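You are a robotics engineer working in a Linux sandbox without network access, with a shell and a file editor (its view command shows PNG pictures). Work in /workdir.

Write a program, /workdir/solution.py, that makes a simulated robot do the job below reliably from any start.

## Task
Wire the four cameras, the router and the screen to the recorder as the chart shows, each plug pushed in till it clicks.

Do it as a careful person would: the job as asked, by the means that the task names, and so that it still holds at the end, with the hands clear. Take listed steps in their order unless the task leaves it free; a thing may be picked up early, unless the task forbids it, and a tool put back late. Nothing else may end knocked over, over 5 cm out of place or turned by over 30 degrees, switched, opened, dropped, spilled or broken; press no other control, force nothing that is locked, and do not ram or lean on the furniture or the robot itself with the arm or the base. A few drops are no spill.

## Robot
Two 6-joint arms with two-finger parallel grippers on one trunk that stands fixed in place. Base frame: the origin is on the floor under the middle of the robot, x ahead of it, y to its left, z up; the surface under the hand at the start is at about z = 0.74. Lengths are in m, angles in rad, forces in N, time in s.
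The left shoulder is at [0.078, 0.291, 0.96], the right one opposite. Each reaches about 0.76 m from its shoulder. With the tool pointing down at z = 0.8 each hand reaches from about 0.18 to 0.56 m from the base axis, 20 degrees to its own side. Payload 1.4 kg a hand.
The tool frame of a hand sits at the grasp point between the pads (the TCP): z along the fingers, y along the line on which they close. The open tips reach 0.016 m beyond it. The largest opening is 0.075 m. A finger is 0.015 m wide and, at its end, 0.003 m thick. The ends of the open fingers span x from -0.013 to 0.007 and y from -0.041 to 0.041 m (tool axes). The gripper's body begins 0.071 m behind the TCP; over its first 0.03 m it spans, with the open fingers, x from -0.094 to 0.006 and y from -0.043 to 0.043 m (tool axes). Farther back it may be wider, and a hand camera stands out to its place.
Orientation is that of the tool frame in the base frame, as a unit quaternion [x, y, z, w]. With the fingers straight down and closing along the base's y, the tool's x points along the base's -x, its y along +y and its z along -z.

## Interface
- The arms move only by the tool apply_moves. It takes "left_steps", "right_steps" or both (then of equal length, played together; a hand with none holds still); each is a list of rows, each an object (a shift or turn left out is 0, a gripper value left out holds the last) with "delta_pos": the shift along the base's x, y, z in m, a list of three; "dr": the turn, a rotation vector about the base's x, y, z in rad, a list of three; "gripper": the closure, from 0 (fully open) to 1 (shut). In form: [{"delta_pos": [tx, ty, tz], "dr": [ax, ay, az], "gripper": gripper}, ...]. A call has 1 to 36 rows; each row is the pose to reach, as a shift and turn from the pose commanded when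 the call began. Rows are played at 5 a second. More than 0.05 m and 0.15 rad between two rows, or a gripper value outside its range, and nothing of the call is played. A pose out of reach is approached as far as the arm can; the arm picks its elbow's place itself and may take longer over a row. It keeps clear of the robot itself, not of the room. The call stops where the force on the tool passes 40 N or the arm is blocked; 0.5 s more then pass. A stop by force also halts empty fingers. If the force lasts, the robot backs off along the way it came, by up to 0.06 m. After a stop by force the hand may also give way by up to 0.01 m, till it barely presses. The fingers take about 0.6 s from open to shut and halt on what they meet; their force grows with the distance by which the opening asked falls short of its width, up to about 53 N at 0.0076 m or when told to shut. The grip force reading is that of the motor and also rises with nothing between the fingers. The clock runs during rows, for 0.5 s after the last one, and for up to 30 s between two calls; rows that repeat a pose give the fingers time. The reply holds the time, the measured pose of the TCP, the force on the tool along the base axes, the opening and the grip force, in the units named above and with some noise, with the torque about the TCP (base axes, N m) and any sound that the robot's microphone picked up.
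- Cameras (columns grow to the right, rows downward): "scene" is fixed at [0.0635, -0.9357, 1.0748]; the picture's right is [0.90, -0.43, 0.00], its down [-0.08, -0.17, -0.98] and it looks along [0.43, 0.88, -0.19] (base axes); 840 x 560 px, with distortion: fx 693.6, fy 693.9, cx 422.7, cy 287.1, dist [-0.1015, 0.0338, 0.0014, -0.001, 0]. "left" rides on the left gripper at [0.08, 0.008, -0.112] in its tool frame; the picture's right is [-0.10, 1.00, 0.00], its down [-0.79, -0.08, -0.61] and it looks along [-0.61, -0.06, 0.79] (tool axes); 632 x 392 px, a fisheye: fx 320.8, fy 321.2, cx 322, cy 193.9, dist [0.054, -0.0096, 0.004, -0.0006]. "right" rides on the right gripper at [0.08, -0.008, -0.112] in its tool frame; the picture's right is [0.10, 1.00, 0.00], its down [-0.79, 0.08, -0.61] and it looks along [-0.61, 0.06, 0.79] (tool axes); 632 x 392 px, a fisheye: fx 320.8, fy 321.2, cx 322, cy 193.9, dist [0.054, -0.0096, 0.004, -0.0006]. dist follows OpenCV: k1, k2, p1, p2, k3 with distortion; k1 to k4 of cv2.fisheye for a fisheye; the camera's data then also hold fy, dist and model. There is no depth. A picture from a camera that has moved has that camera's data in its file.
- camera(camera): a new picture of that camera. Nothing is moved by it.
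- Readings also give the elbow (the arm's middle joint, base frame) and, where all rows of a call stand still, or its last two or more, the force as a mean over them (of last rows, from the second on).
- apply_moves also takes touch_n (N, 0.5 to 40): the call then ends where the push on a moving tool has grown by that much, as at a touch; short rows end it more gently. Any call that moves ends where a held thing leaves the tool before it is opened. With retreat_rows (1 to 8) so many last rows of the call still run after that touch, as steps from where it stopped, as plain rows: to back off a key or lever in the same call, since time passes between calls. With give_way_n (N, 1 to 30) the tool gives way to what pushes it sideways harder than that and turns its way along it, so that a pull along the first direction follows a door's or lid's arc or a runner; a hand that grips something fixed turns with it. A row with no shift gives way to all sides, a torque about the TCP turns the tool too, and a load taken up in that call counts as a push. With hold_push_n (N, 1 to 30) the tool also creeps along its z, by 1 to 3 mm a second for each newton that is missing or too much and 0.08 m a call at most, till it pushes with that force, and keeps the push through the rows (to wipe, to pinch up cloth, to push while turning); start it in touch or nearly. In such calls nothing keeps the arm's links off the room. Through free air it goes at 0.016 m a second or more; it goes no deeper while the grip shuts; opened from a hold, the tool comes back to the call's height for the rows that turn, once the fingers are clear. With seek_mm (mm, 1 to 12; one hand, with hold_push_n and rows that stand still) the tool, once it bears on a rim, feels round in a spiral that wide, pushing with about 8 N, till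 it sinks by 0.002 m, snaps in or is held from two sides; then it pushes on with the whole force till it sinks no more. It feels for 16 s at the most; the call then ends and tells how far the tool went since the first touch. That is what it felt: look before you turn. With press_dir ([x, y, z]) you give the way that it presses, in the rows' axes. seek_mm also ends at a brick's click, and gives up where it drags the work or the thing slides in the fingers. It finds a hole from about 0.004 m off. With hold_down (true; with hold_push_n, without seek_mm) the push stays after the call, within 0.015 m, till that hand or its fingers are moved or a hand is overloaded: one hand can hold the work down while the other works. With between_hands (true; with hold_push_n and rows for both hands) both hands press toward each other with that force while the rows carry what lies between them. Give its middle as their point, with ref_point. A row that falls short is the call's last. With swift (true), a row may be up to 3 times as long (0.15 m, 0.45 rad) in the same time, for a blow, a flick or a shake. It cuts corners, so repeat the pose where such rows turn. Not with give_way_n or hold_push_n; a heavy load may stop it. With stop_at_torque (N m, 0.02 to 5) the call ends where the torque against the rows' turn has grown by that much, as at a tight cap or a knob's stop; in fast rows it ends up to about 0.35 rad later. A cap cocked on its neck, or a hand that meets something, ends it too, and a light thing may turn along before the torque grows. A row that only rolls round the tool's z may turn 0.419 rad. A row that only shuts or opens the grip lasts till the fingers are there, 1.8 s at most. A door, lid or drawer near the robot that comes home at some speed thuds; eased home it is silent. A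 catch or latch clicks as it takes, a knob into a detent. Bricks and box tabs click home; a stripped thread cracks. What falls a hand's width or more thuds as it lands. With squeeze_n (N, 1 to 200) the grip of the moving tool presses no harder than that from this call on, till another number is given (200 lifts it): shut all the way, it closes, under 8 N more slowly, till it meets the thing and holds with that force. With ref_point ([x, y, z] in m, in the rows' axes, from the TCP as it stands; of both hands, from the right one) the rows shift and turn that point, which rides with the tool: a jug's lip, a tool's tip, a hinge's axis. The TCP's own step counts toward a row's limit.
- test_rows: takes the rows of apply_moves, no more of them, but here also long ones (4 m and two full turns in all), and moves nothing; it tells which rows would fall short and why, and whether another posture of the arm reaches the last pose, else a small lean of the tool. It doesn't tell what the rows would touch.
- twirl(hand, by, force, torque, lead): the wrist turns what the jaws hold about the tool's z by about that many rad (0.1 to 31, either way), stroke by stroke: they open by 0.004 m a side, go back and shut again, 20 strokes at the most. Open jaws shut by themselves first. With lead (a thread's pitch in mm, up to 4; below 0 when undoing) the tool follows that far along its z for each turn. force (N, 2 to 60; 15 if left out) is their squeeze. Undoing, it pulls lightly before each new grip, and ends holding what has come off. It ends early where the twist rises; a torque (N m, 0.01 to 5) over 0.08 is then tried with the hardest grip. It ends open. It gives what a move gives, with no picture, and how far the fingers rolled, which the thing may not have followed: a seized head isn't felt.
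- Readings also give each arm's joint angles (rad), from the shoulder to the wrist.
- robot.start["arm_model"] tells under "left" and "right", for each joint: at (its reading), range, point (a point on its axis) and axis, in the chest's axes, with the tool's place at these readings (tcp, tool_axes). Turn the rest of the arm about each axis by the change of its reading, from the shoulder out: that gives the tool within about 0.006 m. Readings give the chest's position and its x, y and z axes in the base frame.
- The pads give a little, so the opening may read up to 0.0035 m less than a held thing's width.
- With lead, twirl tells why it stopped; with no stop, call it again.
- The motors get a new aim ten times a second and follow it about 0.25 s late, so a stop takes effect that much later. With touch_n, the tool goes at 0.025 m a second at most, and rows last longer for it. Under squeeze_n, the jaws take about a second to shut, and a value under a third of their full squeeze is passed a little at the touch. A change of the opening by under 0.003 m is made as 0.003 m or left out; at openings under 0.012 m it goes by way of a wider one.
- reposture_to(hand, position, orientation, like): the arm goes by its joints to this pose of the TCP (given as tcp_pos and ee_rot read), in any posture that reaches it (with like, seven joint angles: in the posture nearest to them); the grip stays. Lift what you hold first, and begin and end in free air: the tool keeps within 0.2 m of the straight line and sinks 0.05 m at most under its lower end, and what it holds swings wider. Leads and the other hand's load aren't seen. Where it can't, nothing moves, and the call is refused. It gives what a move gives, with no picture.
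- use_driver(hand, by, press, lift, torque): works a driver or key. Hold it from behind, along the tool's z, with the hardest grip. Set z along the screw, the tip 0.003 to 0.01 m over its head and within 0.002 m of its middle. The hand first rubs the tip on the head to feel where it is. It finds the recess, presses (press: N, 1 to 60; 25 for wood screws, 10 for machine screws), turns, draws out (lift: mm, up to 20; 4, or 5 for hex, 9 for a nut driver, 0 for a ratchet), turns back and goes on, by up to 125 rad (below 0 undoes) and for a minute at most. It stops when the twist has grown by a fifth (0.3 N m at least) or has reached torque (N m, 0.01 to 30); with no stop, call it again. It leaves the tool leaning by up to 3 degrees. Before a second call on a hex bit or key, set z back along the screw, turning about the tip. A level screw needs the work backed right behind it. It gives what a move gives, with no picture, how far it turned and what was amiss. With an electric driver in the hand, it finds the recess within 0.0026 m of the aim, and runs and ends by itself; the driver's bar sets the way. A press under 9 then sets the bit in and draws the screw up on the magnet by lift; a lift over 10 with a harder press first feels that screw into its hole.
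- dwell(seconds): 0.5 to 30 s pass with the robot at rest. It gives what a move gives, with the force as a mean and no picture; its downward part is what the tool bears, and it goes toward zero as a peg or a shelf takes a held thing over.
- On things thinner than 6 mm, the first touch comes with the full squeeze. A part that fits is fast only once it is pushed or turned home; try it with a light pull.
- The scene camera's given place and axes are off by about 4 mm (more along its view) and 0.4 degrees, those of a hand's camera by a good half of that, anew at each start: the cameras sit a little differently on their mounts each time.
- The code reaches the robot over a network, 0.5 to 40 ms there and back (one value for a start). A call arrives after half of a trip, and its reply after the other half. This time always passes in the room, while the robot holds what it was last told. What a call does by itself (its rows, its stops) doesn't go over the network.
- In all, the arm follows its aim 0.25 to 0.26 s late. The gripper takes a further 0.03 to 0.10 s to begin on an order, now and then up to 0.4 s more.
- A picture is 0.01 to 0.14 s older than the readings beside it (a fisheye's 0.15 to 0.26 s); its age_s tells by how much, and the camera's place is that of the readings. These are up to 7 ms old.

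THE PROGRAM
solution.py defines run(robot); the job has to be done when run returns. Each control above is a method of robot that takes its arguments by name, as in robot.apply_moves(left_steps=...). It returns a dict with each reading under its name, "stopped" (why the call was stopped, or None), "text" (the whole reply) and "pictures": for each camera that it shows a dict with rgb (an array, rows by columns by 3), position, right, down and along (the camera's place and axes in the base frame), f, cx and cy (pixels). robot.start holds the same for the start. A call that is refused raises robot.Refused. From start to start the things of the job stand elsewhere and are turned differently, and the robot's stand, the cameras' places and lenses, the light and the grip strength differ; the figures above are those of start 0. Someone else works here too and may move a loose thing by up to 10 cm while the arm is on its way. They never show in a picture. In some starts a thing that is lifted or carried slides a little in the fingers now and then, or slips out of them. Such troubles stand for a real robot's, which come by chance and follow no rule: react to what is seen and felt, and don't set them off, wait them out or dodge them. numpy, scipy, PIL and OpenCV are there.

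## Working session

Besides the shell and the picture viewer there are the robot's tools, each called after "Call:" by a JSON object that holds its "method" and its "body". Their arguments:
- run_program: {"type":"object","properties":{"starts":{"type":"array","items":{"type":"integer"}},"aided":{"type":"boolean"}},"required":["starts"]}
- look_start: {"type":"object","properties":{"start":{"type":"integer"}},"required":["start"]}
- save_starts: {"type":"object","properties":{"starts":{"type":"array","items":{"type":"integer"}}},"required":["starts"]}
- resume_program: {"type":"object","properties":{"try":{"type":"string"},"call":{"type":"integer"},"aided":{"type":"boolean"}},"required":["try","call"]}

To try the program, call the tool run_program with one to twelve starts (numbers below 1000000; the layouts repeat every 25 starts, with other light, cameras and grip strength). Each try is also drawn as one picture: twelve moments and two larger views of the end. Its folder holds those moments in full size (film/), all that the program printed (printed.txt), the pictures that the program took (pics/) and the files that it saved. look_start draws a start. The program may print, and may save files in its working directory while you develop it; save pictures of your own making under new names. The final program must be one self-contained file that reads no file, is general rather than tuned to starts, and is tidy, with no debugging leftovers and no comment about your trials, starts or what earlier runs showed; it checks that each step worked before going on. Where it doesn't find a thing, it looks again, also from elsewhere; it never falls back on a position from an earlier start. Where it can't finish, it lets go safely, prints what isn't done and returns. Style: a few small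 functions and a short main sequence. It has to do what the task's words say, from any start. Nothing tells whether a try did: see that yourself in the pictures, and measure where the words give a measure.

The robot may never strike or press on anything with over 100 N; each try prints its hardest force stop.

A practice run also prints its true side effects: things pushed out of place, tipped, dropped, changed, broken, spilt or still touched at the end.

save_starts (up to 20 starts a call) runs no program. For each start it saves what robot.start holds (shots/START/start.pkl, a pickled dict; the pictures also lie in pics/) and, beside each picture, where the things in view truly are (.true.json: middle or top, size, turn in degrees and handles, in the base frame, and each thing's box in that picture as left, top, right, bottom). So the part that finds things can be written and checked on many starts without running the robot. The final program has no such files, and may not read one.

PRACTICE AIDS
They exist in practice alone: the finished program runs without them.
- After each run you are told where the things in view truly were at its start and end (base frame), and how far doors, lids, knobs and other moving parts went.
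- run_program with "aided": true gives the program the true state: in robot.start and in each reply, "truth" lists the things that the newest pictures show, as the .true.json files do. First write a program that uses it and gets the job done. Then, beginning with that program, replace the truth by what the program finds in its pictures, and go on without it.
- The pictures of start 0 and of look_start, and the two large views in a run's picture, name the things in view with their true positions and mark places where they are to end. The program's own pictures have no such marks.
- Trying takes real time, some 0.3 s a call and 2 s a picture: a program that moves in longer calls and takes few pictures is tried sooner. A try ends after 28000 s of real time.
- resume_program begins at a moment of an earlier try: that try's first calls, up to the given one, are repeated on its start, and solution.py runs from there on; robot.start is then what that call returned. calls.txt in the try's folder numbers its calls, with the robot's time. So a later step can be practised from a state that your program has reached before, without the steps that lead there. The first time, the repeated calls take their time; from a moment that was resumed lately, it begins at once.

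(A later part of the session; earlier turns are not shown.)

```bash
cd /workdir && cat src/80_main.py src/70_insert.py
```

```text
# ---------------------------------------------------------------- the job

PATIENCE = 5000  # seconds after which no more attempts are begun


def release(cell):
    """After a setback, lower and let go whatever is between the fingers."""
    arm = cell.busy
    if arm and arm.squeeze > 15:
        low = Pose((*arm.tool.p[:2], .04), arm.tool.R)
        if arm.opening > .001 and arm.tool.p[2] > .07 and cell.clearance(low, .03) > .005:
            arm.move(low, stride=.015)
        let_go(arm)


def attempt(cell, job):
    """Plug a loose end of the lead in, or at least lay it where it can be taken better."""
    held = take(cell, job, find_plug(cell, job))
    lift(cell, held)
    if not (held.grasp.direct and held.gripped() and plug_in(cell, held)):
        lay_down(cell, held)
    job.in_vain = ()


def succeeds(step, cell, job, *more):
    """Take a step of a job; tell whether it went without a setback."""
    try:
        step(cell, job, *more)
        return True
    except Setback as setback:
        print(f"{job.colour} lead to {job.socket}: {setback}")
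        release(cell)
        return False
    finally:
        job.attempts += 1


def bring_across(cell, job):
    """Move a lead from under the others to the side of its socket; each arm takes it half of the way."""
    side = np.sign(SOCKET_Y[job.socket])
    cell.astray.discard(job.colour)
    for arm in sorted(cell.arms, key=lambda arm: arm.sign == side):
        leg = replace(job, hand=arm)
        if not any(succeeds(haul, cell, leg, side) for _ in range(5)):
            return


def connect(cell, job):
    """Work at a socket for a few attempts; tell whether its plug is home without a lead having been moved."""
    undisturbed = True
    for _ in range(7):
        if job.socket in cell.filled or max(arm.clock for arm in cell.arms) > PATIENCE:
            break
        undisturbed &= job.socket in cell.begun
        succeeds(press_again if job.socket in cell.begun else attempt, cell, job)
    return undisturbed and job.socket in cell.filled


def note_leads(cell):
    """Note about where the plugs of each lead lie, and which leads lie on the side away from their device."""
    for colour, (device, _) in CHART.items():
        plugs = [s.lying for view in cell.views for s in spot_plugs(view, colour) if s.quality > .62]
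        ends = [plug([(0, 0, 0), (-HALF_LEAD, 0, 0)]) for plug in plugs or [Pose((-.25, 0, 0))]]
        cell.last_seen[colour], middle = np.median(ends, axis=0) @ (1, 1j, 0)
        if middle.imag * SOCKET_Y[device] < 0:
            cell.astray.add(colour)


def surely_home(cell, job):
    """Whether the plug was heard to click and is not seen to stand out, or else is plainly seen fully in."""
    home, clicked = job.plug_at(job.shape.nose), cell.pops_at_click.get(job.socket) == cell.pops
    near = [view for view in cell.views if len(view.marks) > 3 and abs(view.pose.p[1] - home.p[1]) < .2]
    if not near or any(map(job.seen_empty, near)):
        return False
    plug, found = fit_plug(near, job.colour, home, (.003, .0005, .0005, .02, .02, .02), (3, 2, 2))
    return home.p[0] - plug.p[0] < (.0025 if clicked else .001) if found > .4 else clicked


def check_seats(cell, jobs):
    """Look along the row of devices; a plug that is not seen to be fully in has to be pressed again."""
    cell.views = []
    for y in (.39, .28, .17, .06, -.06, -.17, -.28, -.39):
        cell.look_from(cell.arms[y < 0], tool_pose((-.13, y, .13), 0, .5))
    doubtful = {job.socket for job in jobs if job.socket in cell.filled and not surely_home(cell, job)}
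    cell.filled -= doubtful
    cell.begun |= doubtful


def wire(cell):
    """Wire lead after lead; then check the plugs and make up for what is missing."""
    jobs = [Job(colour, socket) for colour in ORDER for socket in CHART[colour]]
    for job in jobs:
        if job.colour in cell.astray:
            bring_across(cell, job)
        connect(cell, job)
    for _ in range(8):
        check_seats(cell, jobs)
        if all([connect(cell, job) for job in jobs]):
            break


def run(robot):
    cell = Cell(robot)
    for arm in cell.arms:
        arm.move(parked(arm))
    if all(find_devices(cell, arm) for arm in cell.arms):
        note_leads(cell)
        wire(cell)
        cell.park()
    for socket in sorted(set(SOCKET_Y) - cell.filled):
        print(f"not done: no plug is home in {socket}")
# ---------------------------------------------------------------- plugging in

def inspect(cell, held):
    """See the plug against two patches of the table; tell whether it sits well in the fingers."""
    if not held.lies_flat():
        return False
    arm, held.views = held.arm, []
    (x, y, _), yaw = arm.tool.p, tool_yaw(arm.tool)
    for z, tilt, swing in ((.085, .3, 0), (.1, .4, .25)):
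        heading = yaw - np.copysign(swing, yaw)
        pose = tool_pose((min(x, -.05 - .12 * np.cos(heading)), y, z), heading, tilt)
        if not carry(cell, held, arm.aloft(pose)):
            carry(cell, held, arm.aloft(Pose(pose.p, arm.tool.R)))
        held.check()
        held.views.append(arm.look())
    return held.measure() and can_plug_in(cell, arm, held.grip, held.job, -.001)


def feed(held, offset, depth, force):
    """Bring the nose straight forward to this depth, or lightly against what it meets on the way."""
    arm, error = held.arm, held.nose_error
    goals = [arm.tool.shifted(*(x, *offset) - error) for x in np.linspace(error[0], depth, 10)[1:]]
    aims = [arm.aim + arm.angles(goal) - arm.model.q for goal in goals]
    arm.play(aims + [aims[-1] + share * force * arm.strain(held.nose) for share in (.5, 1, 1)])
    held.check()


def feel_front(held, aside):
    """Touch the device beside the socket, to learn how far the nose stands out; tell whether it was felt."""
    feed(held, (aside, 0), .008, 2)
    held.arm.look()
    depth = held.depth
    if abs(depth) < .01:
        held.move_on(-depth)
    return abs(depth) < .01


def line_up(held, offset):
    """Bring the nose to just before the socket's mouth; tell whether it is there and the plug sits as it did."""
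    for _ in range(4):
        held.arm.creep(held.tool_at(-.004, *offset), (-.016, 0, 0))
        held.check()
        if np.linalg.norm(held.slip(held.arm.look())) > .0013:
            return False
        if all(abs(held.nose_error[1:] - offset) < (.0006, .001)):
            break
    return all(abs(held.nose_error[1:] - offset) < .003)


def enter(held, offset):
    """Feed the nose in; if too high, it slides down the front into the socket.  Tell whether it may be in."""
    feed(held, offset, .01, 2)
    depth, _, height = held.nose_error
    return depth > .001 and -.004 < height < .006


def square_up(held):
    """With the nose in the socket, take the plug to lie on the line from its rear face to the socket's middle."""
    held.check()
    held.in_camera = held.in_camera.shifted(*held.slip(held.arm.look()))
    pitch = held.nose_error[2] / (2 * held.shape.half[0] + held.shape.nose)
    held.in_camera = tipped(held.in_camera, held.shape, .7 * pitch)
    return abs(pitch) < .15


def rocked(held, plug, angle):
    """Poses of the tool that rock the plug once about its nose, up and down and a little from side to side."""
    nose = Pose((held.shape.half[0] + held.shape.nose, 0, 0))
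    phases = np.linspace(0, 2 * np.pi, 11 if angle else 5)[1:]
    turns = [Pose(R=turn([0, angle * np.sin(phase), angle / 2 * np.sin(2 * phase)])) for phase in phases]
    return [plug * nose * rock * nose.inverse() * held.grip for rock in turns]


def press_home(cell, held):
    """Push ever harder till the plug clicks or goes no deeper; tell whether it is home."""
    arm, clicks, force = held.arm, held.arm.clicks, 2
    pushes = (6, 0), (10, 0), (13, 0), (16, 0), (16, .03), (19, .03), (22, .04), (24, .02)
    for harder, rock in pushes:
        if arm.clicks > clicks or not square_up(held):
            break
        force = harder * arm.push(rocked(held, held.job.plug_at(held.depth + .002), rock), held.nose, force, harder)
        if not force or (force >= 10 and held.depth < .001):
            break
    arm.push([arm.tool] * 5, held.nose, force, 0)
    if arm.clicks > clicks and held.depth > .005:
        cell.pops_at_click[held.job.socket] = cell.pops
        return True
    return force == pushes[-1][0] and held.depth > held.shape.nose - .003


def draw_out(held):
    """Draw the nose straight back from the socket."""
    for force in (0, -4):
        depths = np.linspace(max(held.depth, -.014), -.014, 6)
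        held.arm.push([held.tool_at(depth) for depth in depths], held.nose, 0, force)
        if held.depth < -.003:
            break
    held.arm.push([held.arm.tool] * 3, held.nose, 0, 0)
    held.check()
    if held.depth > -.003:
        raise Setback("the plug sticks in the socket")


def leave_home(cell, held):
    """Let go of a plug that is home, and see that it stays."""
    let_go(held.arm)
    cell.begun.discard(held.job.socket)
    if held.job.seen_empty(held.arm.look()):
        raise Setback("the plug came out again")
    cell.filled.add(held.job.socket)


def plug_in(cell, held):
    """Carry the plug to its socket, push it home and let go; tell whether that was done."""
    socket = held.job.socket
    aside = -np.copysign(.009, SOCKET_Y[socket])
    for offset in ((0, .001), (0, .0025), (0, -.0005)):
        if not (inspect(cell, held) or (regrip(cell, held) and inspect(cell, held))):
            return False
        if not carry(cell, held, held.tool_at(-.028, aside), held.tool_at(-.012, aside)):
            continue
        held.arm.look()
        if feel_front(held, aside) and line_up(held, offset):
            cell.begun.add(socket)
            if enter(held, offset) and press_home(cell, held):
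                leave_home(cell, held)
                return True
        draw_out(held)
        cell.begun.discard(socket)
    return False


def press_again(cell, job):
    """Grip a plug that stands in its socket and push it straight home."""
    grasp = Grasp(arm_for(cell, job), .034)
    arm, plug = grasp.arm, job.plug_at(job.shape.nose - .002)
    if not cell.travel(arm, grasp.tool(plug, .025), opening=grasp.opening):
        raise Setback("the way to the socket is barred")
    arm.look()
    arm.creep(grasp.tool(plug, -.001), (0, 0, .01))
    arm.set_fingers(0)
    held = Held(job, grasp, plug, grasp.grip.inverse())
    if not held.gripped():
        cell.begun.discard(job.socket)
        raise Setback("no plug stands in the socket")
    for first, last in pairwise((0, 8, 14, 18, 21, 0)):
        arm.push([arm.tool] * 5, held.nose, first, last)
    leave_home(cell, held)
```

```bash
cd /workdir && cat src/10_geometry.py src/20_view.py src/30_model.py
```

```text
"""Wire four cameras, a router and a screen to a recorder.

Everything is planned in the bench frame: its origin lies on the table under the middle of the
recorder's front, x points into the devices, y to the left and z up.  Each arm learns where it
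truly is in that frame from the labels and sockets that its hand camera sees.
"""
from collections import Counter
from dataclasses import dataclass, replace
from functools import cached_property, lru_cache
from itertools import combinations, pairwise, product

import cv2
import numpy as np
from scipy.ndimage import maximum_filter1d
from scipy.spatial import cKDTree
from scipy.spatial.transform import Rotation

# The chart: the colour of each lead, and the two sockets that it joins.  MONITOR is the screen's own socket.
CHART = {"blue": ("GATE", "1"), "yellow": ("YARD", "2"), "green": ("PORCH", "3"),
         "red": ("JETTY", "4"), "white": ("ROUTER", "NET"), "black": ("MONITOR", "SCREEN")}
# The order of work: the leads that lie under the sockets come first, and those that have to cross the others last.
ORDER = "white", "black", "green", "blue", "yellow", "red"

# The row of devices: y of each socket, all at one height in the plane x = 0.
SOCKET_Y = {"YARD": .3650, "GATE": .2899, "ROUTER": .2019, "NET": .1150, "1": .0690, "2": .0230,
            "3": -.0229, "4": -.0689, "SCREEN": -.1149, "MONITOR": -.2077, "JETTY": -.3094, "PORCH": -.3842}
SOCKET_Z = .045
TABLE_EDGE = -.32  # x of the near edge
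CORD_LENGTH = .48
WIDE_OPEN = .075


# ---------------------------------------------------------------- geometry

def turn(vector):
    return cv2.Rodrigues(np.asarray(vector, float))[0]


def turn_vector(matrix):
    return Rotation.from_matrix(matrix).as_rotvec()


def unit(v):
    return v / (np.linalg.norm(v, axis=-1, keepdims=True) + 1e-12)


def wrap(angle):
    return (angle + np.pi) % (2 * np.pi) - np.pi


def excess(value, limit):
    return np.maximum(0, value - limit)


def flat(spots, z):
    """Points at this height, from x and y given as complex numbers."""
    return np.stack([spots.real, spots.imag, np.full(np.shape(spots), z)], axis=-1)


class Pose:
    """A rigid placement: position p and rotation matrix R."""

    def __init__(self, p=(0, 0, 0), R=np.eye(3)):
        self.p, self.R = np.array(p, float), R

    def __mul__(self, other):
        return Pose(self.p + self.R @ other.p, self.R @ other.R)

    def __call__(self, points):
        return np.asarray(points) @ self.R.T + self.p

    def inverse(self):
        return Pose(-self.p @ self.R, self.R.T)

    def shifted(self, x=0., y=0., z=0.):
        return Pose(self.p + (x, y, z), self.R)

    def nudged(self, step):
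        """This pose after a shift and a turn (six numbers) in its own axes."""
        return self * Pose(step[:3], turn(step[3:]))

    def step_to(self, other):
        between = self.inverse() * other
        return np.r_[between.p, turn_vector(between.R)]

    @property
    def spot(self):
        return complex(*self.p[:2])

    @property
    def heading(self):
        return np.arctan2(self.R[1, 0], self.R[0, 0])


def level(p, yaw=0.):
    return Pose(p, turn([0, 0, yaw]))


def tool_pose(p, yaw, tilt):
    """The fingers point down, then swing forward by tilt; forward is the direction yaw."""
    return Pose(p, turn([0, 0, yaw]) @ turn([0, np.pi - tilt, 0]))


def tool_yaw(tool):
    return np.arctan2(-tool.R[0, 1], tool.R[1, 1])


def slopes(function, x, h=1e-5):
    """The value of a vector function and its Jacobian."""
    value = function(x)
    return value, np.stack([(function(x + h * e) - value) / h for e in np.eye(len(x))], axis=1)


def robust_fit(misfit, x, information, rounds=6):
    """Minimise misfit (in standard deviations) with a Gaussian prior about zero; outliers fade."""
    for k in range(rounds):
        e, J = slopes(misfit, x)
        scale = max(2., 1.5 * np.median(abs(e))) if k < rounds - 2 else 2.
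        w = 1 / (1 + (e / scale) ** 2)
        known = J.T @ (J * w[:, None]) + information
        x = x - np.linalg.solve(known, J.T @ (w * e) + information @ x)
    return x, np.linalg.inv(known)


def peak_offset(a, b, c):
    return (a - c) / (2 * (a - 2 * b + c) - 1e-9)


# ---------------------------------------------------------------- pictures

def finger_corners(side, opening):
    """Corners of a hull round one finger (side is 1 or -1), in the tool frame."""
    hull = np.array([(.006, 0, .016), (.006, .003, .016), (-.003, 0, .016), (-.003, .003, .016),
                     (.003, 0, -.071), (.003, .026, -.056), (.003, .026, -.068), (-.07, 0, -.071)])
    return (hull + (0, opening / 2, 0)) * (1, side, 1)


class View:
    """A picture of a hand camera with its lens and its place in the bench frame."""

    def __init__(self, picture, pose, mount, opening):
        self.rgb = picture["rgb"]
        self.focal = np.array([picture["f"], picture["fy"]])
        self.centre = np.array([picture["cx"], picture["cy"]])
        self.lens = np.array(picture["dist"], float)
        self.pose, self.mount, self.opening = pose, mount, opening
        self.marks, self.likenesses, self.leads = [], {}, {}

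    def pixels(self, points, pose=None):
        pose = pose or self.pose
        v = (np.asarray(points) - pose.p) @ pose.R
        r = np.hypot(v[..., 0], v[..., 1]) + 1e-12
        a = np.arctan2(r, v[..., 2])
        bent = a * np.polyval(np.r_[self.lens[::-1], 1], a * a)
        return v[..., :2] * (bent / r)[..., None] * self.focal + self.centre

    def rays(self, pixels):
        v = (np.asarray(pixels) - self.centre) / self.focal
        a = bent = np.linalg.norm(v, axis=-1, keepdims=True) + 1e-12
        for _ in range(4):
            a = bent / np.polyval(np.r_[self.lens[::-1], 1], a * a)
        return np.concatenate([v / bent * np.sin(a), np.cos(a)], axis=-1) @ self.pose.R.T

    def at_height(self, pixels, z):
        rays = self.rays(pixels)
        return self.pose.p + rays * (z - self.pose.p[2]) / np.minimum(rays[..., 2:], -1e-3)

    @cached_property
    def grey(self):
        return cv2.cvtColor(self.rgb, cv2.COLOR_RGB2GRAY).astype(np.float32)

    @cached_property
    def smooth(self):
        return cv2.GaussianBlur(self.rgb.astype(np.float32), (0, 0), .7)

    @cached_property
    def shades(self):
        return np.log(self.smooth + 10)

    @cached_property
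    def clear(self):
        """1 where the camera looks past its own gripper, else 0."""
        mask = np.ones(self.rgb.shape[:2], np.uint8)
        body = [(x, y, z) for x in (-.094, -.04, .006) for y in np.linspace(-.046, .046, 5) for z in (-.069, -.11)]
        for part in (finger_corners(1, self.opening), finger_corners(-1, self.opening), body):
            cv2.fillConvexPoly(mask, cv2.convexHull(self.pixels(part, self.mount).round().astype(np.int32)), 0)
        return cv2.erode(mask, np.ones((7, 7), np.uint8)).astype(np.float32)


def sample(image, pixels):
    """The image's values at these pixels; zero outside it."""
    where = np.asarray(pixels, np.float32)
    values = cv2.remap(image, where.reshape(len(where), -1, 2), None, cv2.INTER_LINEAR)
    return values.reshape(where.shape[:-1] + image.shape[2:])


# ---------------------------------------------------------------- the fronts of the devices

# Print on the fronts: text, y and z of its middle, width and height (mm); light ink 1, dark ink -1.
PRINT = [("YARD", 365.6, 65.05, 40, 10.6, -1), ("GATE", 290.1, 65.1, 40, 10.6, -1),
         ("ROUTER", 201.8, 65, 40, 7, -1), ("NET", 114.8, 65.2, 33, 11.6, 1), ("1", 68.9, 65.1, 8.5, 11.6, 1),
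         ("2", 23.5, 65.15, 8.5, 11.6, 1), ("3", -22.6, 64.75, 8.7, 11.6, 1), ("4", -69.1, 64.75, 9.3, 11.6, 1),
         ("SCREEN", -114.4, 65.1, 40, 7, 1), ("SCREEN", -207.35, 65, 40, 7, 1),
         ("JETTY", -309.15, 65, 40, 9, -1), ("PORCH", -384, 65.05, 40, 8, -1), ("4", 43.3, 15.9, 7, 8.7, 1),
         ("CAMERA", 9, 16.2, 54.5, 8.7, 1), ("RECORDER", -57.9, 16.1, 71, 8.7, 1)]
# The typeface: blank before, width of and blank after each letter, in thousandths of its size.
LETTERS = dict(A=(25, 672, 25), C=(41, 651, 30), D=(67, 613, 42), E=(67, 561, 39), G=(41, 681, 56),
               H=(67, 588, 67), J=(15, 475, 66), M=(67, 699, 67), N=(67, 588, 67), O=(41, 695, 42),
               P=(67, 566, 34), R=(67, 635, 20), S=(29, 599, 39), T=(11, 589, 11), U=(60, 601, 61),
               Y=(17, 633, 17))
DOTS = 8  # dots per millimetre in the drawings of the marks


def draw_letter(letter):
    sheet = np.zeros((160, 160), np.uint8)
    cv2.putText(sheet, letter, (20, 110), cv2.FONT_HERSHEY_SIMPLEX, 3.4, 255, 15)
    if letter == "1":
        cv2.line(sheet, (38, 110), (76, 110), 255, 13)
    x, y, w, h = cv2.boundingRect(sheet)
    return sheet[y:y + h, x:x + w] / 255


def draw_word(text, width, height):
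    ends = np.cumsum([LETTERS.get(letter, (40, 476, 40)) for letter in text]).reshape(-1, 3)[:, :2]
    ends = ((ends - ends.min()) / np.ptp(ends) * width * DOTS).round().astype(int)
    sheet = np.zeros((int(height * DOTS), ends.max()))
    for letter, (a, b) in zip(text, ends):
        sheet[:, a:b] = cv2.resize(draw_letter(letter), (b - a, len(sheet)), interpolation=cv2.INTER_AREA)
    return sheet


def draw_socket(name):
    width, height = (15.2, 5.8) if name in CHART["black"] else (13, 9.3)
    rim, hole = (-.3, -1) if name in ("YARD", "GATE", "ROUTER", "JETTY", "PORCH") else (.8, -.3)
    return np.pad(np.full((int(height * DOTS), int(width * DOTS)), float(hole)), 7, constant_values=rim)


def with_margin(sheet):
    spare = [int(np.ceil(n / DOTS / 2 + 2)) * 2 * DOTS - n for n in sheet.shape]
    return np.pad(sheet, [(n // 2, n - n // 2) for n in spare]).astype(np.float32)


@lru_cache(None)
def front_marks():
    """Every label and socket, as its place in the bench frame and a drawing of it."""
    words = [((.0003, y / 1000, z / 1000), ink * draw_word(text, w, h)) for text, y, z, w, h, ink in PRINT]
    sockets = [((0, y, SOCKET_Z), draw_socket(name)) for name, y in SOCKET_Y.items()]
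    return [(np.array(place), with_margin(sheet)) for place, sheet in words + sockets]


def match_mark(view, place, drawing, reach, grain):
    """Where on the front plane the view shows this mark, within reach (mm across and up), or None."""
    half = np.array(drawing.shape) / DOTS / 2000
    probe = view.pixels(place + [(0, 0, 0), (0, .001, 0), (0, 0, .001)])
    blur = np.linalg.norm(np.linalg.inv((probe[1:] - probe[0]).T), axis=1)
    if reach[0] < 20:
        area = [(0, a * half[1], b * half[0]) for a in np.linspace(-1, 1, 7) for b in (-1, 1)]
        if blur.max() > 2.6 or sample(view.clear, view.pixels(place + area)).min() < .5:
            return None
    blur = np.minimum(blur, 2) * DOTS * .9
    wanted = cv2.GaussianBlur(drawing, (0, 0), sigmaX=blur[0], sigmaY=blur[1], borderType=cv2.BORDER_REPLICATE)
    wanted = cv2.resize(wanted, None, fx=1 / DOTS / grain, fy=1 / DOTS / grain, interpolation=cv2.INTER_AREA)
    spare = (np.array(reach) / grain).astype(int)
    y, z = np.meshgrid(*[((n - 1) / 2 - np.arange(n)) * grain / 1000 for n in wanted.shape[::-1] + 2 * spare])
    seen = sample(view.grey, view.pixels(place + np.dstack([0 * y, y, z])))
    score = cv2.matchTemplate(seen, wanted, cv2.TM_CCOEFF_NORMED)
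    _, best, _, (i, j) = cv2.minMaxLoc(score)
    if best < .65 or not (0 < i < 2 * spare[0] and 0 < j < 2 * spare[1]):
        return None
    at = np.array([i + peak_offset(*score[j, i - 1:i + 2]), j + peak_offset(*score[j - 1:j + 2, i])])
    return place + np.r_[0, (spare - at) * grain / 1000]


def match_marks(view, reach, grain):
    """Marks that the view shows and that agree with one another: their places and their pixels."""
    pairs = [(place, match_mark(view, place, drawing, reach, grain)) for place, drawing in front_marks()]
    pairs = np.array([pair for pair in pairs if pair[1] is not None]).reshape(-1, 2, 3)
    if reach[0] > 5:
        a, b = (pairs[..., 1] + 1j * pairs[..., 2]).T
        agreed = np.zeros(len(a), bool)
        for i, j in combinations(range(len(a)), 2):
            stretch = (b[i] - b[j]) / (a[i] - a[j])
            near = abs(b[i] + stretch * (a - a[i]) - b) < .005
            if abs(stretch - 1) < .2 and near.sum() > agreed.sum():
                agreed = near
        pairs = pairs[agreed]
    return pairs[:, 0], view.pixels(pairs[:, 1])


# ---------------------------------------------------------------- where an arm truly is

JOINTS = [0, 1, 3, 4, 5, 6]  # the readings that belong to moving joints


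class ArmModel:
    """Kinematics of one arm and a running estimate of how the true arm departs from its readings."""

    OFFSET, BENCH, MOUNT, SAG, PLAY = slice(0, 6), slice(6, 12), slice(12, 18), 18, slice(19, 25)
    PLAY_SPREAD = np.array([.003, .002, .003, .004, .004, .004])
    WAIST = Pose((.08, 0, .65))  # where the stand bends under a push
    STAND_EDGE = .151, .854      # x and z of the stand's upper front edge
    # Balls round the hand (middle in the tool frame, radius) that the robot keeps off itself.
    BALLS = np.array([(.086, 0, -.124, .028), (0, .016, 0, .026), (0, -.016, 0, .026),
                      (-.013, .021, -.056, .04), (-.013, -.021, -.056, .04), (-.07, 0, -.08, .06)])

    def __init__(self, start, side):
        model, picture = start["arm_model"][side], start["pictures"][side]
        chest = np.array(start["chest position"])
        self.rest = np.array(model["at"])[JOINTS]
        self.limits = np.array(model["range"])[JOINTS].T
        self.points = np.array(model["point"])[JOINTS] + chest
        self.axes = unit(np.array(model["axis"])[JOINTS])
        self.rest_tool = Pose(chest + model["tcp"], turn(turn_vector(np.array(model["tool_axes"]).T)))
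        camera = np.array([picture[axis] for axis in ("right", "down", "along")]).T
        self.q = np.array(start[side + "_joint angles"])[JOINTS]
        self.given_mount = self.read_tool(self.q).inverse() * Pose(picture["position"], turn(turn_vector(camera)))
        self.sway = Pose()
        self.state = np.zeros(25)
        self.state[self.OFFSET] = 0, .004, .012, 0, 0, 0
        self.state[self.BENCH] = .5, -.05, .74, 0, 0, 0
        self.state[self.SAG] = .04
        spread = np.r_[.008, .008, .012, .06, .03, .06, .1, .15, .006, .003, .003, .04,
                       [.0015] * 3, [.003] * 3, .02, self.PLAY_SPREAD]
        self.doubt = np.diag(spread ** 2)

    def links(self, q):
        """How each link has moved from rest at these joint angles."""
        moved, result = Pose(), []
        for point, axis, angle in zip(self.points, self.axes, q - self.rest):
            R = turn(axis * angle)
            moved = moved * Pose(point - R @ point, R)
            result.append(moved)
        return result

    def read_tool(self, q):
        """The tool in the base frame, as the robot itself reckons it."""
        return self.links(q)[-1] * self.rest_tool

    def bench(self, state=None):
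        return self.sway.nudged((self.state if state is None else state)[self.BENCH])

    def mount(self, state=None):
        return self.given_mount.nudged((self.state if state is None else state)[self.MOUNT])

    def true_angles(self, q, state):
        angles = q + state[self.OFFSET] + state[self.PLAY]
        angles[1] += state[self.SAG] * (.26 * np.sin(q[1]) + .25 * np.sin(q[1] + q[2]) - .35)
        return angles

    def tool(self, q, state=None):
        """The true tool in the bench frame."""
        state = self.state if state is None else state
        return self.bench(state).inverse() * self.read_tool(self.true_angles(q, state))

    def camera(self, state=None):
        return self.tool(self.q, state) * self.mount(state)

    def solve(self, tool, q=None):
        """Joint readings that put the true tool at this pose, or None."""
        goal = self.bench() * tool
        if q is None:
            out = goal.p - self.points[0]
            bearing = np.arctan2(out[1], out[0])
            q = np.array([bearing, .7, 1.5, .5, 1.57, wrap(bearing - tool_yaw(goal))])
            q[[0, 5]] *= self.axes[0, 2]
        for _ in range(25):
            links = self.links(self.true_angles(q, self.state))
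            now = links[-1] * self.rest_tool
            miss = np.r_[goal.p - now.p, cv2.Rodrigues(goal.R @ now.R.T)[0].ravel()]
            if abs(miss).max() < 3e-5:
                return q
            axes = np.array([link.R @ axis for link, axis in zip(links, self.axes)])
            arms = now.p - np.array([link(point) for link, point in zip(links, self.points)])
            J = np.vstack([np.cross(axes, arms).T, axes.T])
            step = np.linalg.solve(J.T @ J + 1e-6 * np.eye(6), J.T @ miss)
            q = q + step * min(1, .4 / abs(step).max())
        return None

    def body_gap(self, q):
        """How far the hand is from the stand and from its own upper arm, both as read and in truth."""
        links = self.links(q)
        tools = links[-1] * self.rest_tool, self.read_tool(self.true_angles(q, self.state))
        balls = np.array([tool(self.BALLS[:, :3]) for tool in tools])
        upper_arm = links[1](np.linspace(*self.points[1:3], 14))
        to_arm = np.linalg.norm(balls[:, :, None] - upper_arm, axis=3).min(axis=2) - .048
        to_stand = np.linalg.norm(np.maximum(balls[..., ::2] - self.STAND_EDGE, 0), axis=2)
        return (np.minimum(to_arm, to_stand) - self.BALLS[:, 3]).min()

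    def leeway(self, q):
        """How far (rad) these angles are from a joint limit, a straight elbow and the robot's body."""
        if q is None:
            return -1.
        return min((q - self.limits[0]).min(), (self.limits[1] - q).min(), q[2] - .45, 10 * self.body_gap(q))

    def moved_to(self, q, lean):
        """Take new readings and the stand's backward lean; what was known of a joint's play fades as it turns."""
        self.sway = self.WAIST * Pose(R=turn([0, lean, 0])) * self.WAIST.inverse()
        keep = np.ones(25)
        keep[self.PLAY] = .97 * np.exp(-abs(q - self.q) / .1)
        self.q, self.state = q, self.state * keep
        self.doubt = self.doubt * np.outer(keep, keep)
        self.doubt[self.PLAY, self.PLAY] += np.diag(self.PLAY_SPREAD ** 2 * (1 - keep[self.PLAY] ** 2))

    def learn(self, view, first=None):
        """Place the view by the marks in it and improve the estimate; first holds rough matches, if any."""
        expected = self.camera()
        _, H = slopes(lambda state: expected.step_to(self.camera(state)), self.state)
        spread = H @ self.doubt @ H.T
        prior, step = np.linalg.inv(spread), np.zeros(6)
        stages = [(None, None, 2.)] * (first is not None) + [((10, 10), .5, .5), ((2, 2), .25, .15)]
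        for reach, grain, noise in stages:
            places, pixels = match_marks(view, reach, grain) if reach else first
            if len(places) < 2:
                view.pose = expected
                return
            step, left = robust_fit(lambda s: (view.pixels(places, expected.nudged(s)) - pixels).ravel() / noise,
                                    step, prior, 6 if reach else 12)
            view.pose = expected.nudged(step)
        marks = places[np.linalg.norm(view.pixels(places) - pixels, axis=1) < .7]
        if len(marks) < 2 or (len(marks) < 6 and step @ prior @ step > 40):
            view.pose = expected
            return
        gain = self.doubt @ H.T @ prior
        self.doubt = self.doubt - gain @ (spread - left) @ gain.T
        for _ in range(3):
            self.state = self.state + gain @ (step - expected.step_to(self.camera()))
        view.mount, view.marks = self.mount(), marks

    def find_bench(self, view):
        """Search the whole view for the row of devices; tell whether it was found."""
        saved = self.state.copy(), self.doubt.copy()
        trials = []
        for distance in np.arange(.40, .63, .03):
            self.state[self.BENCH.start] = distance
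            view.pose = self.camera()
            trials.append((match_marks(view, (220, 50), 1), distance))
        first, self.state[self.BENCH.start] = max(trials, key=lambda trial: len(trial[0][0]))
        self.learn(view, first)
        if len(view.marks) < 8:
            self.state, self.doubt = saved
        return len(view.marks) >= 8
```

```bash
cd /workdir && cat src/40_plugs.py src/45_held.py
```

```text
# ---------------------------------------------------------------- plugs in pictures

@dataclass(frozen=True)
class Shape:
    """A plug about the middle of its body: x toward the nose, y across its wide face."""
    half: tuple          # half length, width and height of the body
    corner: float        # radius of the body's edges
    boot: tuple          # length of the conical boot, its radius at the body and at the cord
    nose: float          # length of the metal nose
    nose_top: float      # half its height


NETWORK_PLUG = Shape((.014, .008, .0065), .002, (.012, .0051, .003), .013, .004)
SCREEN_PLUG = Shape((.014, .010, .0065), .002, (.012, .0051, .003), .010, .0023)
LYING_Z = .0065  # height of the middle of a plug that lies flat


def shape_of(colour):
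    return SCREEN_PLUG if colour == "black" else NETWORK_PLUG


def outline(shape, eye):
    """Points on a plug's outline as seen from eye, their outward normals, and which lie on the boot."""
    core = np.array(shape.half) - shape.corner
    points, normals = [], []
    for along, (i, j) in enumerate([(1, 2), (0, 2), (0, 1)]):
        for a, b in product((-1, 1), repeat=2):
            if (a * eye[i] > core[i]) != (b * eye[j] > core[j]):
                edge = np.zeros((int(core[along] / .0006) + 1, 3))
                edge[:, along], edge[:, i], edge[:, j] = np.linspace(-1, 1, len(edge)), a, b
                normal = unit(np.cross(np.eye(3)[along], edge[0] * core - eye))
                normal *= np.sign(normal @ (edge[0] * core))
                points.append(edge * core + shape.corner * normal)
                normals.append(np.tile(normal, (len(edge), 1)))
    body = sum(map(len, points))
    share = np.linspace(.1, .95, 10)[:, None]
    spine = (-shape.half[0] - share * shape.boot[0]) * (1, 0, 0)
    for side in (-1, 1):
        normal = side * unit(np.cross((1, 0, 0), eye))
        points.append(spine + (shape.boot[1] + share * (shape.boot[2] - shape.boot[1])) * normal)
        normals.append(np.tile(normal, (len(share), 1)))
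    points, normals = np.vstack(points), np.vstack(normals)
    boot = np.arange(len(points)) >= body
    beside_body = ((points - eye) @ normals[:body].T).max(axis=1) > shape.corner + .001
    shown = ~boot | beside_body
    return points[shown], normals[shown], boot[shown]


def before_stem(eye, points):
    """Which of these points are seen against the plug's own boot or nose."""
    stem = np.array([(-.0165, .0045), (-.02, .004), (-.024, .0035), (.0185, .006), (.0215, .006)])
    offsets = np.cross(unit(points - eye)[:, None], stem[:, :1] * (1, 0, 0) - eye)
    return (np.linalg.norm(offsets, axis=2) < stem[:, 1]).any(axis=1)


def wood_colour(view):
    """The colour of the bare table in this view."""
    spots = [(x, y, 0) for x in np.arange(-.3, -.02, .01) for y in np.arange(-.45, .45, .01)]
    pixels = view.pixels(spots)
    colours = sample(view.smooth, pixels)[sample(view.clear, pixels) > .5]
    return np.median(colours, axis=0) if len(colours) > 20 else np.array([190., 160, 120])


def paleness(r, g, b):
    """How far each pixel is on the way from the yellowish wood around it (0) to grey (1)."""
    pale = (b - g) / .3
    wood = ((abs(pale) < .45) & (abs(r - g) < .15) & (g > -.8)).astype(np.float32)
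    around = [cv2.blur(cv2.blur(layer, (41, 41)), (41, 41)) for layer in (pale * wood, wood)]
    return pale - around[0] / (around[1] + .02)


def likeness(view, colour):
    """For each pixel, from 0 to 1, how much it looks like a lead of this colour."""
    if colour not in view.likenesses:
        wood = np.log(wood_colour(view) + 10).astype(np.float32)
        r, g, b = np.moveaxis(view.shades - wood, 2, 0)
        tint = wood[0] - wood[2]
        margins = {"blue": lambda: [(b - r - tint - .35) / .3, (b - g - .6 * tint - .1) / .2],
                   "green": lambda: [(g - r - .4 * tint - .2) / .25, (g - b + .6 * tint - .2) / .2],
                   "red": lambda: [(r - g - .5) / .3],
                   "yellow": lambda: [(g - b - .38) / .3, 1.8 - abs(r - g - .05) / .2, (g + 1) / .3],
                   "white": lambda: [(paleness(r, g, b) - .28) / .25, (b + .4) / .2, (r + .7) / .2, (.3 - r + g) / .1],
                   "black": lambda: [(-r - .9) / .4, (-g - .8) / .4, (-b - .55) / .4, 2 - abs(r - g + .3 * tint) / .2]}
        view.likenesses[colour] = np.clip(.5 + np.min(margins[colour](), axis=0), 0, 1).astype(np.float32)
    return view.likenesses[colour]


def lead_mask(view, colour):
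    """1 where a pixel belongs to a long stretch of this colour, rather than to a glint or a speck of shadow."""
    if colour not in view.leads:
        mask, grey = (likeness(view, colour) * view.clear > .4).astype(np.uint8), colour in ("white", "black")
        if grey:  # the blurred rim of a blue or green lead looks grey
            mask &= cv2.dilate(likeness(view, "blue") + likeness(view, "green"), np.ones((5, 5))) < .7
        mask = cv2.morphologyEx(mask, cv2.MORPH_OPEN, np.ones((2, 2)))
        _, labels, boxes, _ = cv2.connectedComponentsWithStats(mask)
        view.leads[colour] = (mask * (np.hypot(*boxes[:, 2:4].T) > (35 if grey else 10))[labels]).astype(np.float32)
    return view.leads[colour]


def covered(views, colours, points, unseen=.5):
    """For each point, whether a lead of these colours lies there in the newest view that shows it."""
    result = np.full(np.shape(points)[:-1], unseen)
    for view in views:
        pixels = view.pixels(points)
        shown = (sample(view.clear, pixels) > .5) & (np.linalg.norm(points - view.pose.p, axis=-1) < .45)
        leads = np.max([sample(lead_mask(view, colour), pixels) for colour in colours], axis=0)
        result = np.where(shown, leads, result)
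    return result


def find_edges(view, colour, pose, reach):
    """For points on the plug's expected outline, the nearby edges in the picture."""
    points, normals, _ = outline(shape_of(colour), pose.inverse()(view.pose.p))
    at = view.pixels(pose(points))
    out = unit(view.pixels(pose(points + 1e-4 * normals)) - at)
    offsets = np.arange(-reach - 2, reach + 2.1, .5)
    line = at[:, None] + offsets[:, None] * out[:, None]
    colours, like = sample(view.smooth, line), sample(likeness(view, colour), line)
    contrast = np.linalg.norm(colours[:, 6:-2] - colours[:, 2:-6], axis=2)
    drop = np.clip(like[:, :-8] - like[:, 8:], 0, 1)
    rows = np.arange(len(points))
    best = np.clip((contrast * np.minimum(drop, .4)).argmax(axis=1), 1, contrast.shape[1] - 2)
    before, peak, after = (contrast[rows, best + k] for k in (-1, 0, 1))
    found = at + (offsets[best + 4] + .5 * np.clip(peak_offset(before, peak, after), -1, 1))[:, None] * out
    shown = sample(view.clear, at) > .5
    good = shown & (drop[rows, best] > .25) & (peak > 8) & (peak >= np.maximum(before, after))
    return points[good], found[good], out[good], shown.sum()


def fit_plug(views, colour, about, spread, reaches):
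    """Fit the plug's outline to the views, near the pose about with this spread in its own axes.

    Returns its pose and the share of the outline that was found.
    """
    step, prior = np.zeros(6), np.diag(np.array(spread) ** -2.)
    for reach in reaches:
        edges = [(view, *find_edges(view, colour, about.nudged(step), reach)) for view in views]

        def misfit(s):
            trial = about.nudged(s)
            return np.concatenate([((view.pixels(trial(points)) - found) * out).sum(axis=1)
                                   for view, points, found, out, _ in edges])

        if len(misfit(step)) < 8:
            return about, 0.
        step, _ = robust_fit(lambda s: misfit(s) / (.2 + .15 * reach), step, prior, 4)
    return about.nudged(step), (abs(misfit(step)) < 1).sum() / sum(edge[-1] for edge in edges)


def nose_contrast(view, shape, pose, shifts):
    """From 0 to 1, how much the metal nose, whatever it mirrors, stands out from what is beside it."""
    spine = np.array([(shape.half[0] + share * shape.nose, 0, .002) for share in (.55, .7, .85)])
    aside = .0105 * unit(np.cross((1, 0, 0), pose.inverse()(view.pose.p)))
    metal, *beside = (sample(view.shades, view.pixels(pose(spine + k * aside)) + shifts[:, None]) for k in (0, -1, 1))
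    step = np.linalg.norm(beside - metal, axis=3).min(axis=0)
    return (step ** 2 / (step ** 2 + .02)).mean(axis=1)


def outline_contrast(view, colour, pose, shifts):
    """How well the colour fills the plug's outline, and no more, for each shift of it in the picture."""
    shape, eye = shape_of(colour), pose.inverse()(view.pose.p)
    points, normals, boot = outline(shape, eye)
    cord = [(-shape.half[0] - back, 0, 0) for back in (.004, .009, .014, .017, .02, .023)]
    ahead = [(shape.half[0] + front, 0, 0) for front in (.018, .021, .024)]
    inner, outer, behind, before = (sample(likeness(view, colour), view.pixels(pose(p)) + shifts[:, None])
                                    for p in (points - .0015 * normals, points + .002 * normals, cord, ahead))
    fill = inner - np.where(before_stem(eye, points + .002 * normals) & ~boot, .15, .9) * outer
    return .55 * fill[:, ~boot].mean(axis=1) + .18 * fill[:, boot].sum(axis=1) / max(boot.sum(), 1) \
        + .17 * behind.mean(axis=1) - .12 * before.mean(axis=1) + .12 * nose_contrast(view, shape, pose, shifts)


@dataclass
class Sighting:
    pose: Pose
    quality: float
    view: View
    hidden: float = 0.  # length of the cord behind the plug that is out of sight or reach

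    @property
    def lying(self):
        return level(self.pose.p, self.pose.heading)


def best_fills(view, colour, spot, yaws, steps):
    """For a plug that lies near this spot, and for each yaw: how well it can fit, and where."""
    scale = np.linalg.norm(spot - view.pose.p) / view.focal[0]
    shifts = np.array(list(product(steps / scale, repeat=2)))
    scores = np.array([outline_contrast(view, colour, level(spot, yaw), shifts) for yaw in yaws])
    return scores.max(axis=1), view.at_height(view.pixels(spot) + shifts[scores.argmax(axis=1)], LYING_Z)


def sight(view, colour, spot, yaw):
    """Fit a plug that lies about so."""
    yaws = yaw + np.linspace(-.16, .16, 5)
    scores, places = best_fills(view, colour, spot, yaws, np.linspace(-.004, .004, 9))
    guess = level(places[scores.argmax()], yaws[scores.argmax()])
    pose, found = fit_plug([view], colour, guess, (.005, .005, .0003, .05, .02, .2), (3, 2))
    return Sighting(pose, (found + outline_contrast(view, colour, pose, np.zeros((1, 2)))[0]) / 2, view)


def spot_plugs(view, colour, near=None):
    """Loose plugs of this colour that the view shows on the table, the clearest first."""
    mask = (likeness(view, colour) * view.clear > .5).astype(np.uint8)
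    thickness = cv2.distanceTransform(np.pad(cv2.medianBlur(mask, 3), 1), cv2.DIST_L2, 5)[1:-1, 1:-1]
    rows, columns = np.nonzero((thickness > 2.9) & (thickness >= cv2.dilate(thickness, np.ones((7, 7)))))
    spots = view.at_height(np.c_[columns, rows], LYING_Z)
    scale = np.linalg.norm(spots - view.pose.p, axis=1) / view.focal[0]
    radius = thickness[rows, columns] * scale
    on_table = (spots[:, 0] < -.005) & (spots[:, 0] > TABLE_EDGE) & (abs(spots[:, 1]) < .5)
    likely = on_table & (radius > .0042) & (radius < .015) & (scale < .0015)
    if near is not None:
        likely &= np.linalg.norm(spots - near, axis=1) < .035
    yaws = np.linspace(-np.pi, np.pi, 24, endpoint=False)
    tried, sightings = [], []
    for spot in spots[likely][np.argsort(-radius[likely])]:
        if len(tried) > 11 or any(np.linalg.norm(spot - other) < .012 for other in tried):
            continue
        tried.append(spot)
        scores, places = best_fills(view, colour, spot, yaws, np.linspace(-.009, .009, 11))
        for i in (scores.argmax(), max((scores.argmax() + np.arange(11, 14)) % 24, key=lambda i: scores[i])):
            if scores[i] > max(.45, scores.max() - .15):
                sightings.append(sight(view, colour, places[i], yaws[i]))
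    return distinct([s for s in sightings if s.quality > .55 and s.pose.p[0] + .02 * abs(s.pose.R[0, 0]) < -.003])


def distinct(sightings):
    kept = []
    for sighting in sorted(sightings, key=lambda s: -s.quality):
        if all(np.linalg.norm(sighting.pose.p - other.pose.p) > .014 for other in kept):
            kept.append(sighting)
    return kept


def cord_places(views, colour, sighting):
    """Places along a lying plug's cord, in the plug's frame, each with its distance along the cord."""
    plug, at, heading, bends = sighting.lying, -.026 - sighting.hidden, 0., np.linspace(-.5, .5, 21)
    for length in sighting.hidden + np.arange(.038, .24, .012):
        rays = at - np.outer(np.exp(1j * (heading + bends)), np.linspace(.003, .024, 8))
        like = covered(views, [colour], plug(flat(rays, -.003)), 0.).mean(axis=1)
        if like.max() < .3:
            return
        heading += np.average(bends, weights=np.exp(15 * like - 3 * abs(bends)))
        at -= .012 * np.exp(1j * heading)
        yield level(flat(at, -.003), heading), length

# ---------------------------------------------------------------- a plug between the fingers
# Poses in this part are in the frame of the hand's own camera, where a held plug stands still.

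REAR_EDGES = ["top", "bottom", "left", "right", "boot"]


@lru_cache(None)
def edges_from_behind(shape):
    """The edges of a held plug that its own hand's camera sees: for each, points and their normals."""
    x, y, z = shape.half
    across, up = np.linspace(-y + .0025, y - .0025, 14), np.linspace(-z + .002, z - .002, 10)
    along = np.linspace(-x + .004, x - .002, 12)
    rim = np.array([(0, np.sin(a), np.cos(a)) for a in np.linspace(-1.6, 1.6, 14)])
    edges = dict(top=([(-x + .0014, a, z - .0001) for a in across], (0, 0, 1)),
                 bottom=([(-x + .0008, a, -z + .0003) for a in 1.15 * across if abs(a) > .004], (0, 0, -1)),
                 left=([(-x + .002, y, a) for a in up], (0, 1, 0)),
                 right=([(-x + .002, -y, a) for a in up], (0, -1, 0)),
                 boot=(rim * shape.boot[1] - (x, 0, 0), rim),
                 left_flank=([(a, y, z - .002) for a in along], (0, 1, 0)),
                 right_flank=([(a, -y, z - .002) for a in along], (0, -1, 0)),
                 front=([(x - .0014, a, z - .0001) for a in across], (0, 0, 1)),
                 tip=([(x + shape.nose, .8 * a, shape.nose_top) for a in across], (0, 0, 1)))
    return {name: (np.array(points), np.broadcast_to(normals, np.shape(points)))
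            for name, (points, normals) in edges.items()}


def edge_pixels(view, plug, edge):
    """Where an edge lies in the picture, and the way out across it."""
    at = view.pixels(plug(edge[0]), Pose())
    return at, unit(view.pixels(plug(edge[0] + 1e-4 * edge[1]), Pose()) - at)


def edge_strength(views, plug, edge, shifts):
    """From 0 to 1, how plainly all views show one even edge there, for each shift of it in the picture."""
    at, out = edge_pixels(views[0], plug, edge)
    at = at + shifts[:, None]
    steps = np.array([sample(view.shades, at + out) - sample(view.shades, at - out) for view in views])
    steps = np.linalg.norm(np.median(steps, axis=2), axis=2)
    strengths = steps / (steps + .2)
    return (strengths.mean(axis=0) + strengths.min(axis=0)) / 2


def colour_share(views, colour, pixels, shifts):
    return np.mean([sample(likeness(view, colour), pixels + shifts[:, None]) for view in views], axis=(0, 2))


def colour_drop(views, colour, plug, edge, shifts):
    """How much more of the colour lies just inside an edge than just outside it."""
    at, out = edge_pixels(views[0], plug, edge)
    return colour_share(views, colour, at - 3 * out, shifts) - colour_share(views, colour, at + 3 * out, shifts)


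def rear_fits(views, colour, plug, reach, asides):
    """For shifts of a held plug up the picture: the best move, that move in pixels and how well the rear fits."""
    shape = shape_of(colour)
    edges, rear = edges_from_behind(shape), plug((-shape.half[0], 0, 0))
    ups = np.arange(-reach, reach, .0003)
    moves = np.array(list(product(ups, asides))) @ [unit(np.cross(rear, plug.R[:, 1])), plug.R[:, 1]]
    shifts = views[0].pixels(rear + moves, Pose()) - views[0].pixels(rear, Pose())
    face = [(-shape.half[0], a * (shape.half[1] - .002), b) for a in (-1, 1) for b in np.linspace(-.0045, .0045, 5)]
    score = .7 * np.mean([edge_strength(views, plug, edges[name], shifts) for name in REAR_EDGES], axis=0) \
        + .15 * colour_share(views, colour, views[0].pixels(plug(face), Pose()), shifts) \
        + .15 * colour_drop(views, colour, plug, edges["bottom"], shifts)
    best = score.reshape(len(ups), -1).argmax(axis=1) + len(asides) * np.arange(len(ups))
    return moves[best], shifts[best], score[best]


def front_edges(shape, plug):
    """The body's front edge and, where it stands out beyond that, the end of the nose."""
    eye = plug.inverse().p
    slope = (eye[2] - shape.half[2]) / (shape.half[0] - eye[0])
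    return ["front", "tip"] if shape.nose * slope - shape.half[2] + shape.nose_top > .0012 else ["front"]


def front_fits(views, colour, plug, shifts):
    edges = edges_from_behind(shape_of(colour))
    strengths = [edge_strength(views, plug, edges[name], shifts) for name in front_edges(shape_of(colour), plug)]
    return .85 * np.mean(strengths, axis=0) + .15 * colour_drop(views, colour, plug, edges["front"], shifts)


def tipped(plug, shape, pitch, yaw=0.):
    """A plug turned nose down, and to the left, about its rear face."""
    rear = Pose((-shape.half[0], 0, 0))
    return plug * rear * Pose(R=turn([0, pitch, yaw])) * rear.inverse()


def refine_held(views, colour, plug):
    """Fit the edges of a held plug finely; between the pads it can only shift and pitch."""
    names = REAR_EDGES + ["left_flank", "right_flank"] + front_edges(shape_of(colour), plug)
    prior = np.diag(np.array((.0001, .002, .002, .004, .1, .004)) ** -2.)
    offsets = np.arange(-1.5, 1.6, .25)
    found = []
    for view, name in product(views, names):
        edge = edges_from_behind(shape_of(colour))[name]
        at, out = edge_pixels(view, plug, edge)
        line = sample(view.smooth, at[:, None] + np.arange(-2, 2.1, .25)[:, None] * out[:, None])
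        steps = np.linalg.norm(line[:, 4:] - line[:, :-4], axis=2)
        best = steps.argmax(axis=1)
        good = (best > 0) & (best < len(offsets) - 1) & (steps.max(axis=1) > 6)
        found.append(np.c_[edge[0], at + offsets[best][:, None] * out, out][good])
    points, pixels, out = np.split(np.vstack(found), (3, 5), axis=1)

    def misfit(step):
        return ((views[0].pixels(plug.nudged(step)(points), Pose()) - pixels) * out).sum(axis=1) / .5

    return plug.nudged(robust_fit(misfit, np.zeros(6), prior)[0]) if len(points) else plug


def see_held(views, colour, expected, sideways=.0036):
    """The pose of a held plug, and from 0 to 1 how plainly the views show it."""
    shape = shape_of(colour)
    moves, shifts, rear = rear_fits(views, colour, expected, .012, np.arange(-sideways, sideways + .0001, .0004))
    rear = rear * (rear >= maximum_filter1d(rear, 7))
    eye = expected.inverse().p - (-shape.half[0], 0, shape.half[2])
    pitches = np.arange(-.6, max(np.arctan2(eye[2], -eye[0]) - .07, 0), .01)
    front = np.array([front_fits(views, colour, tipped(expected, shape, pitch), shifts) for pitch in pitches])
    score = rear + .6 * front - .035 * np.log1p((pitches[:, None] / .08) ** 2)
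    i, j = np.unravel_index(score.argmax(), score.shape)
    plug = tipped(expected, shape, pitches[i]).shifted(*moves[j])
    return refine_held(views, colour, plug), min(rear[j], front[i, j])
```

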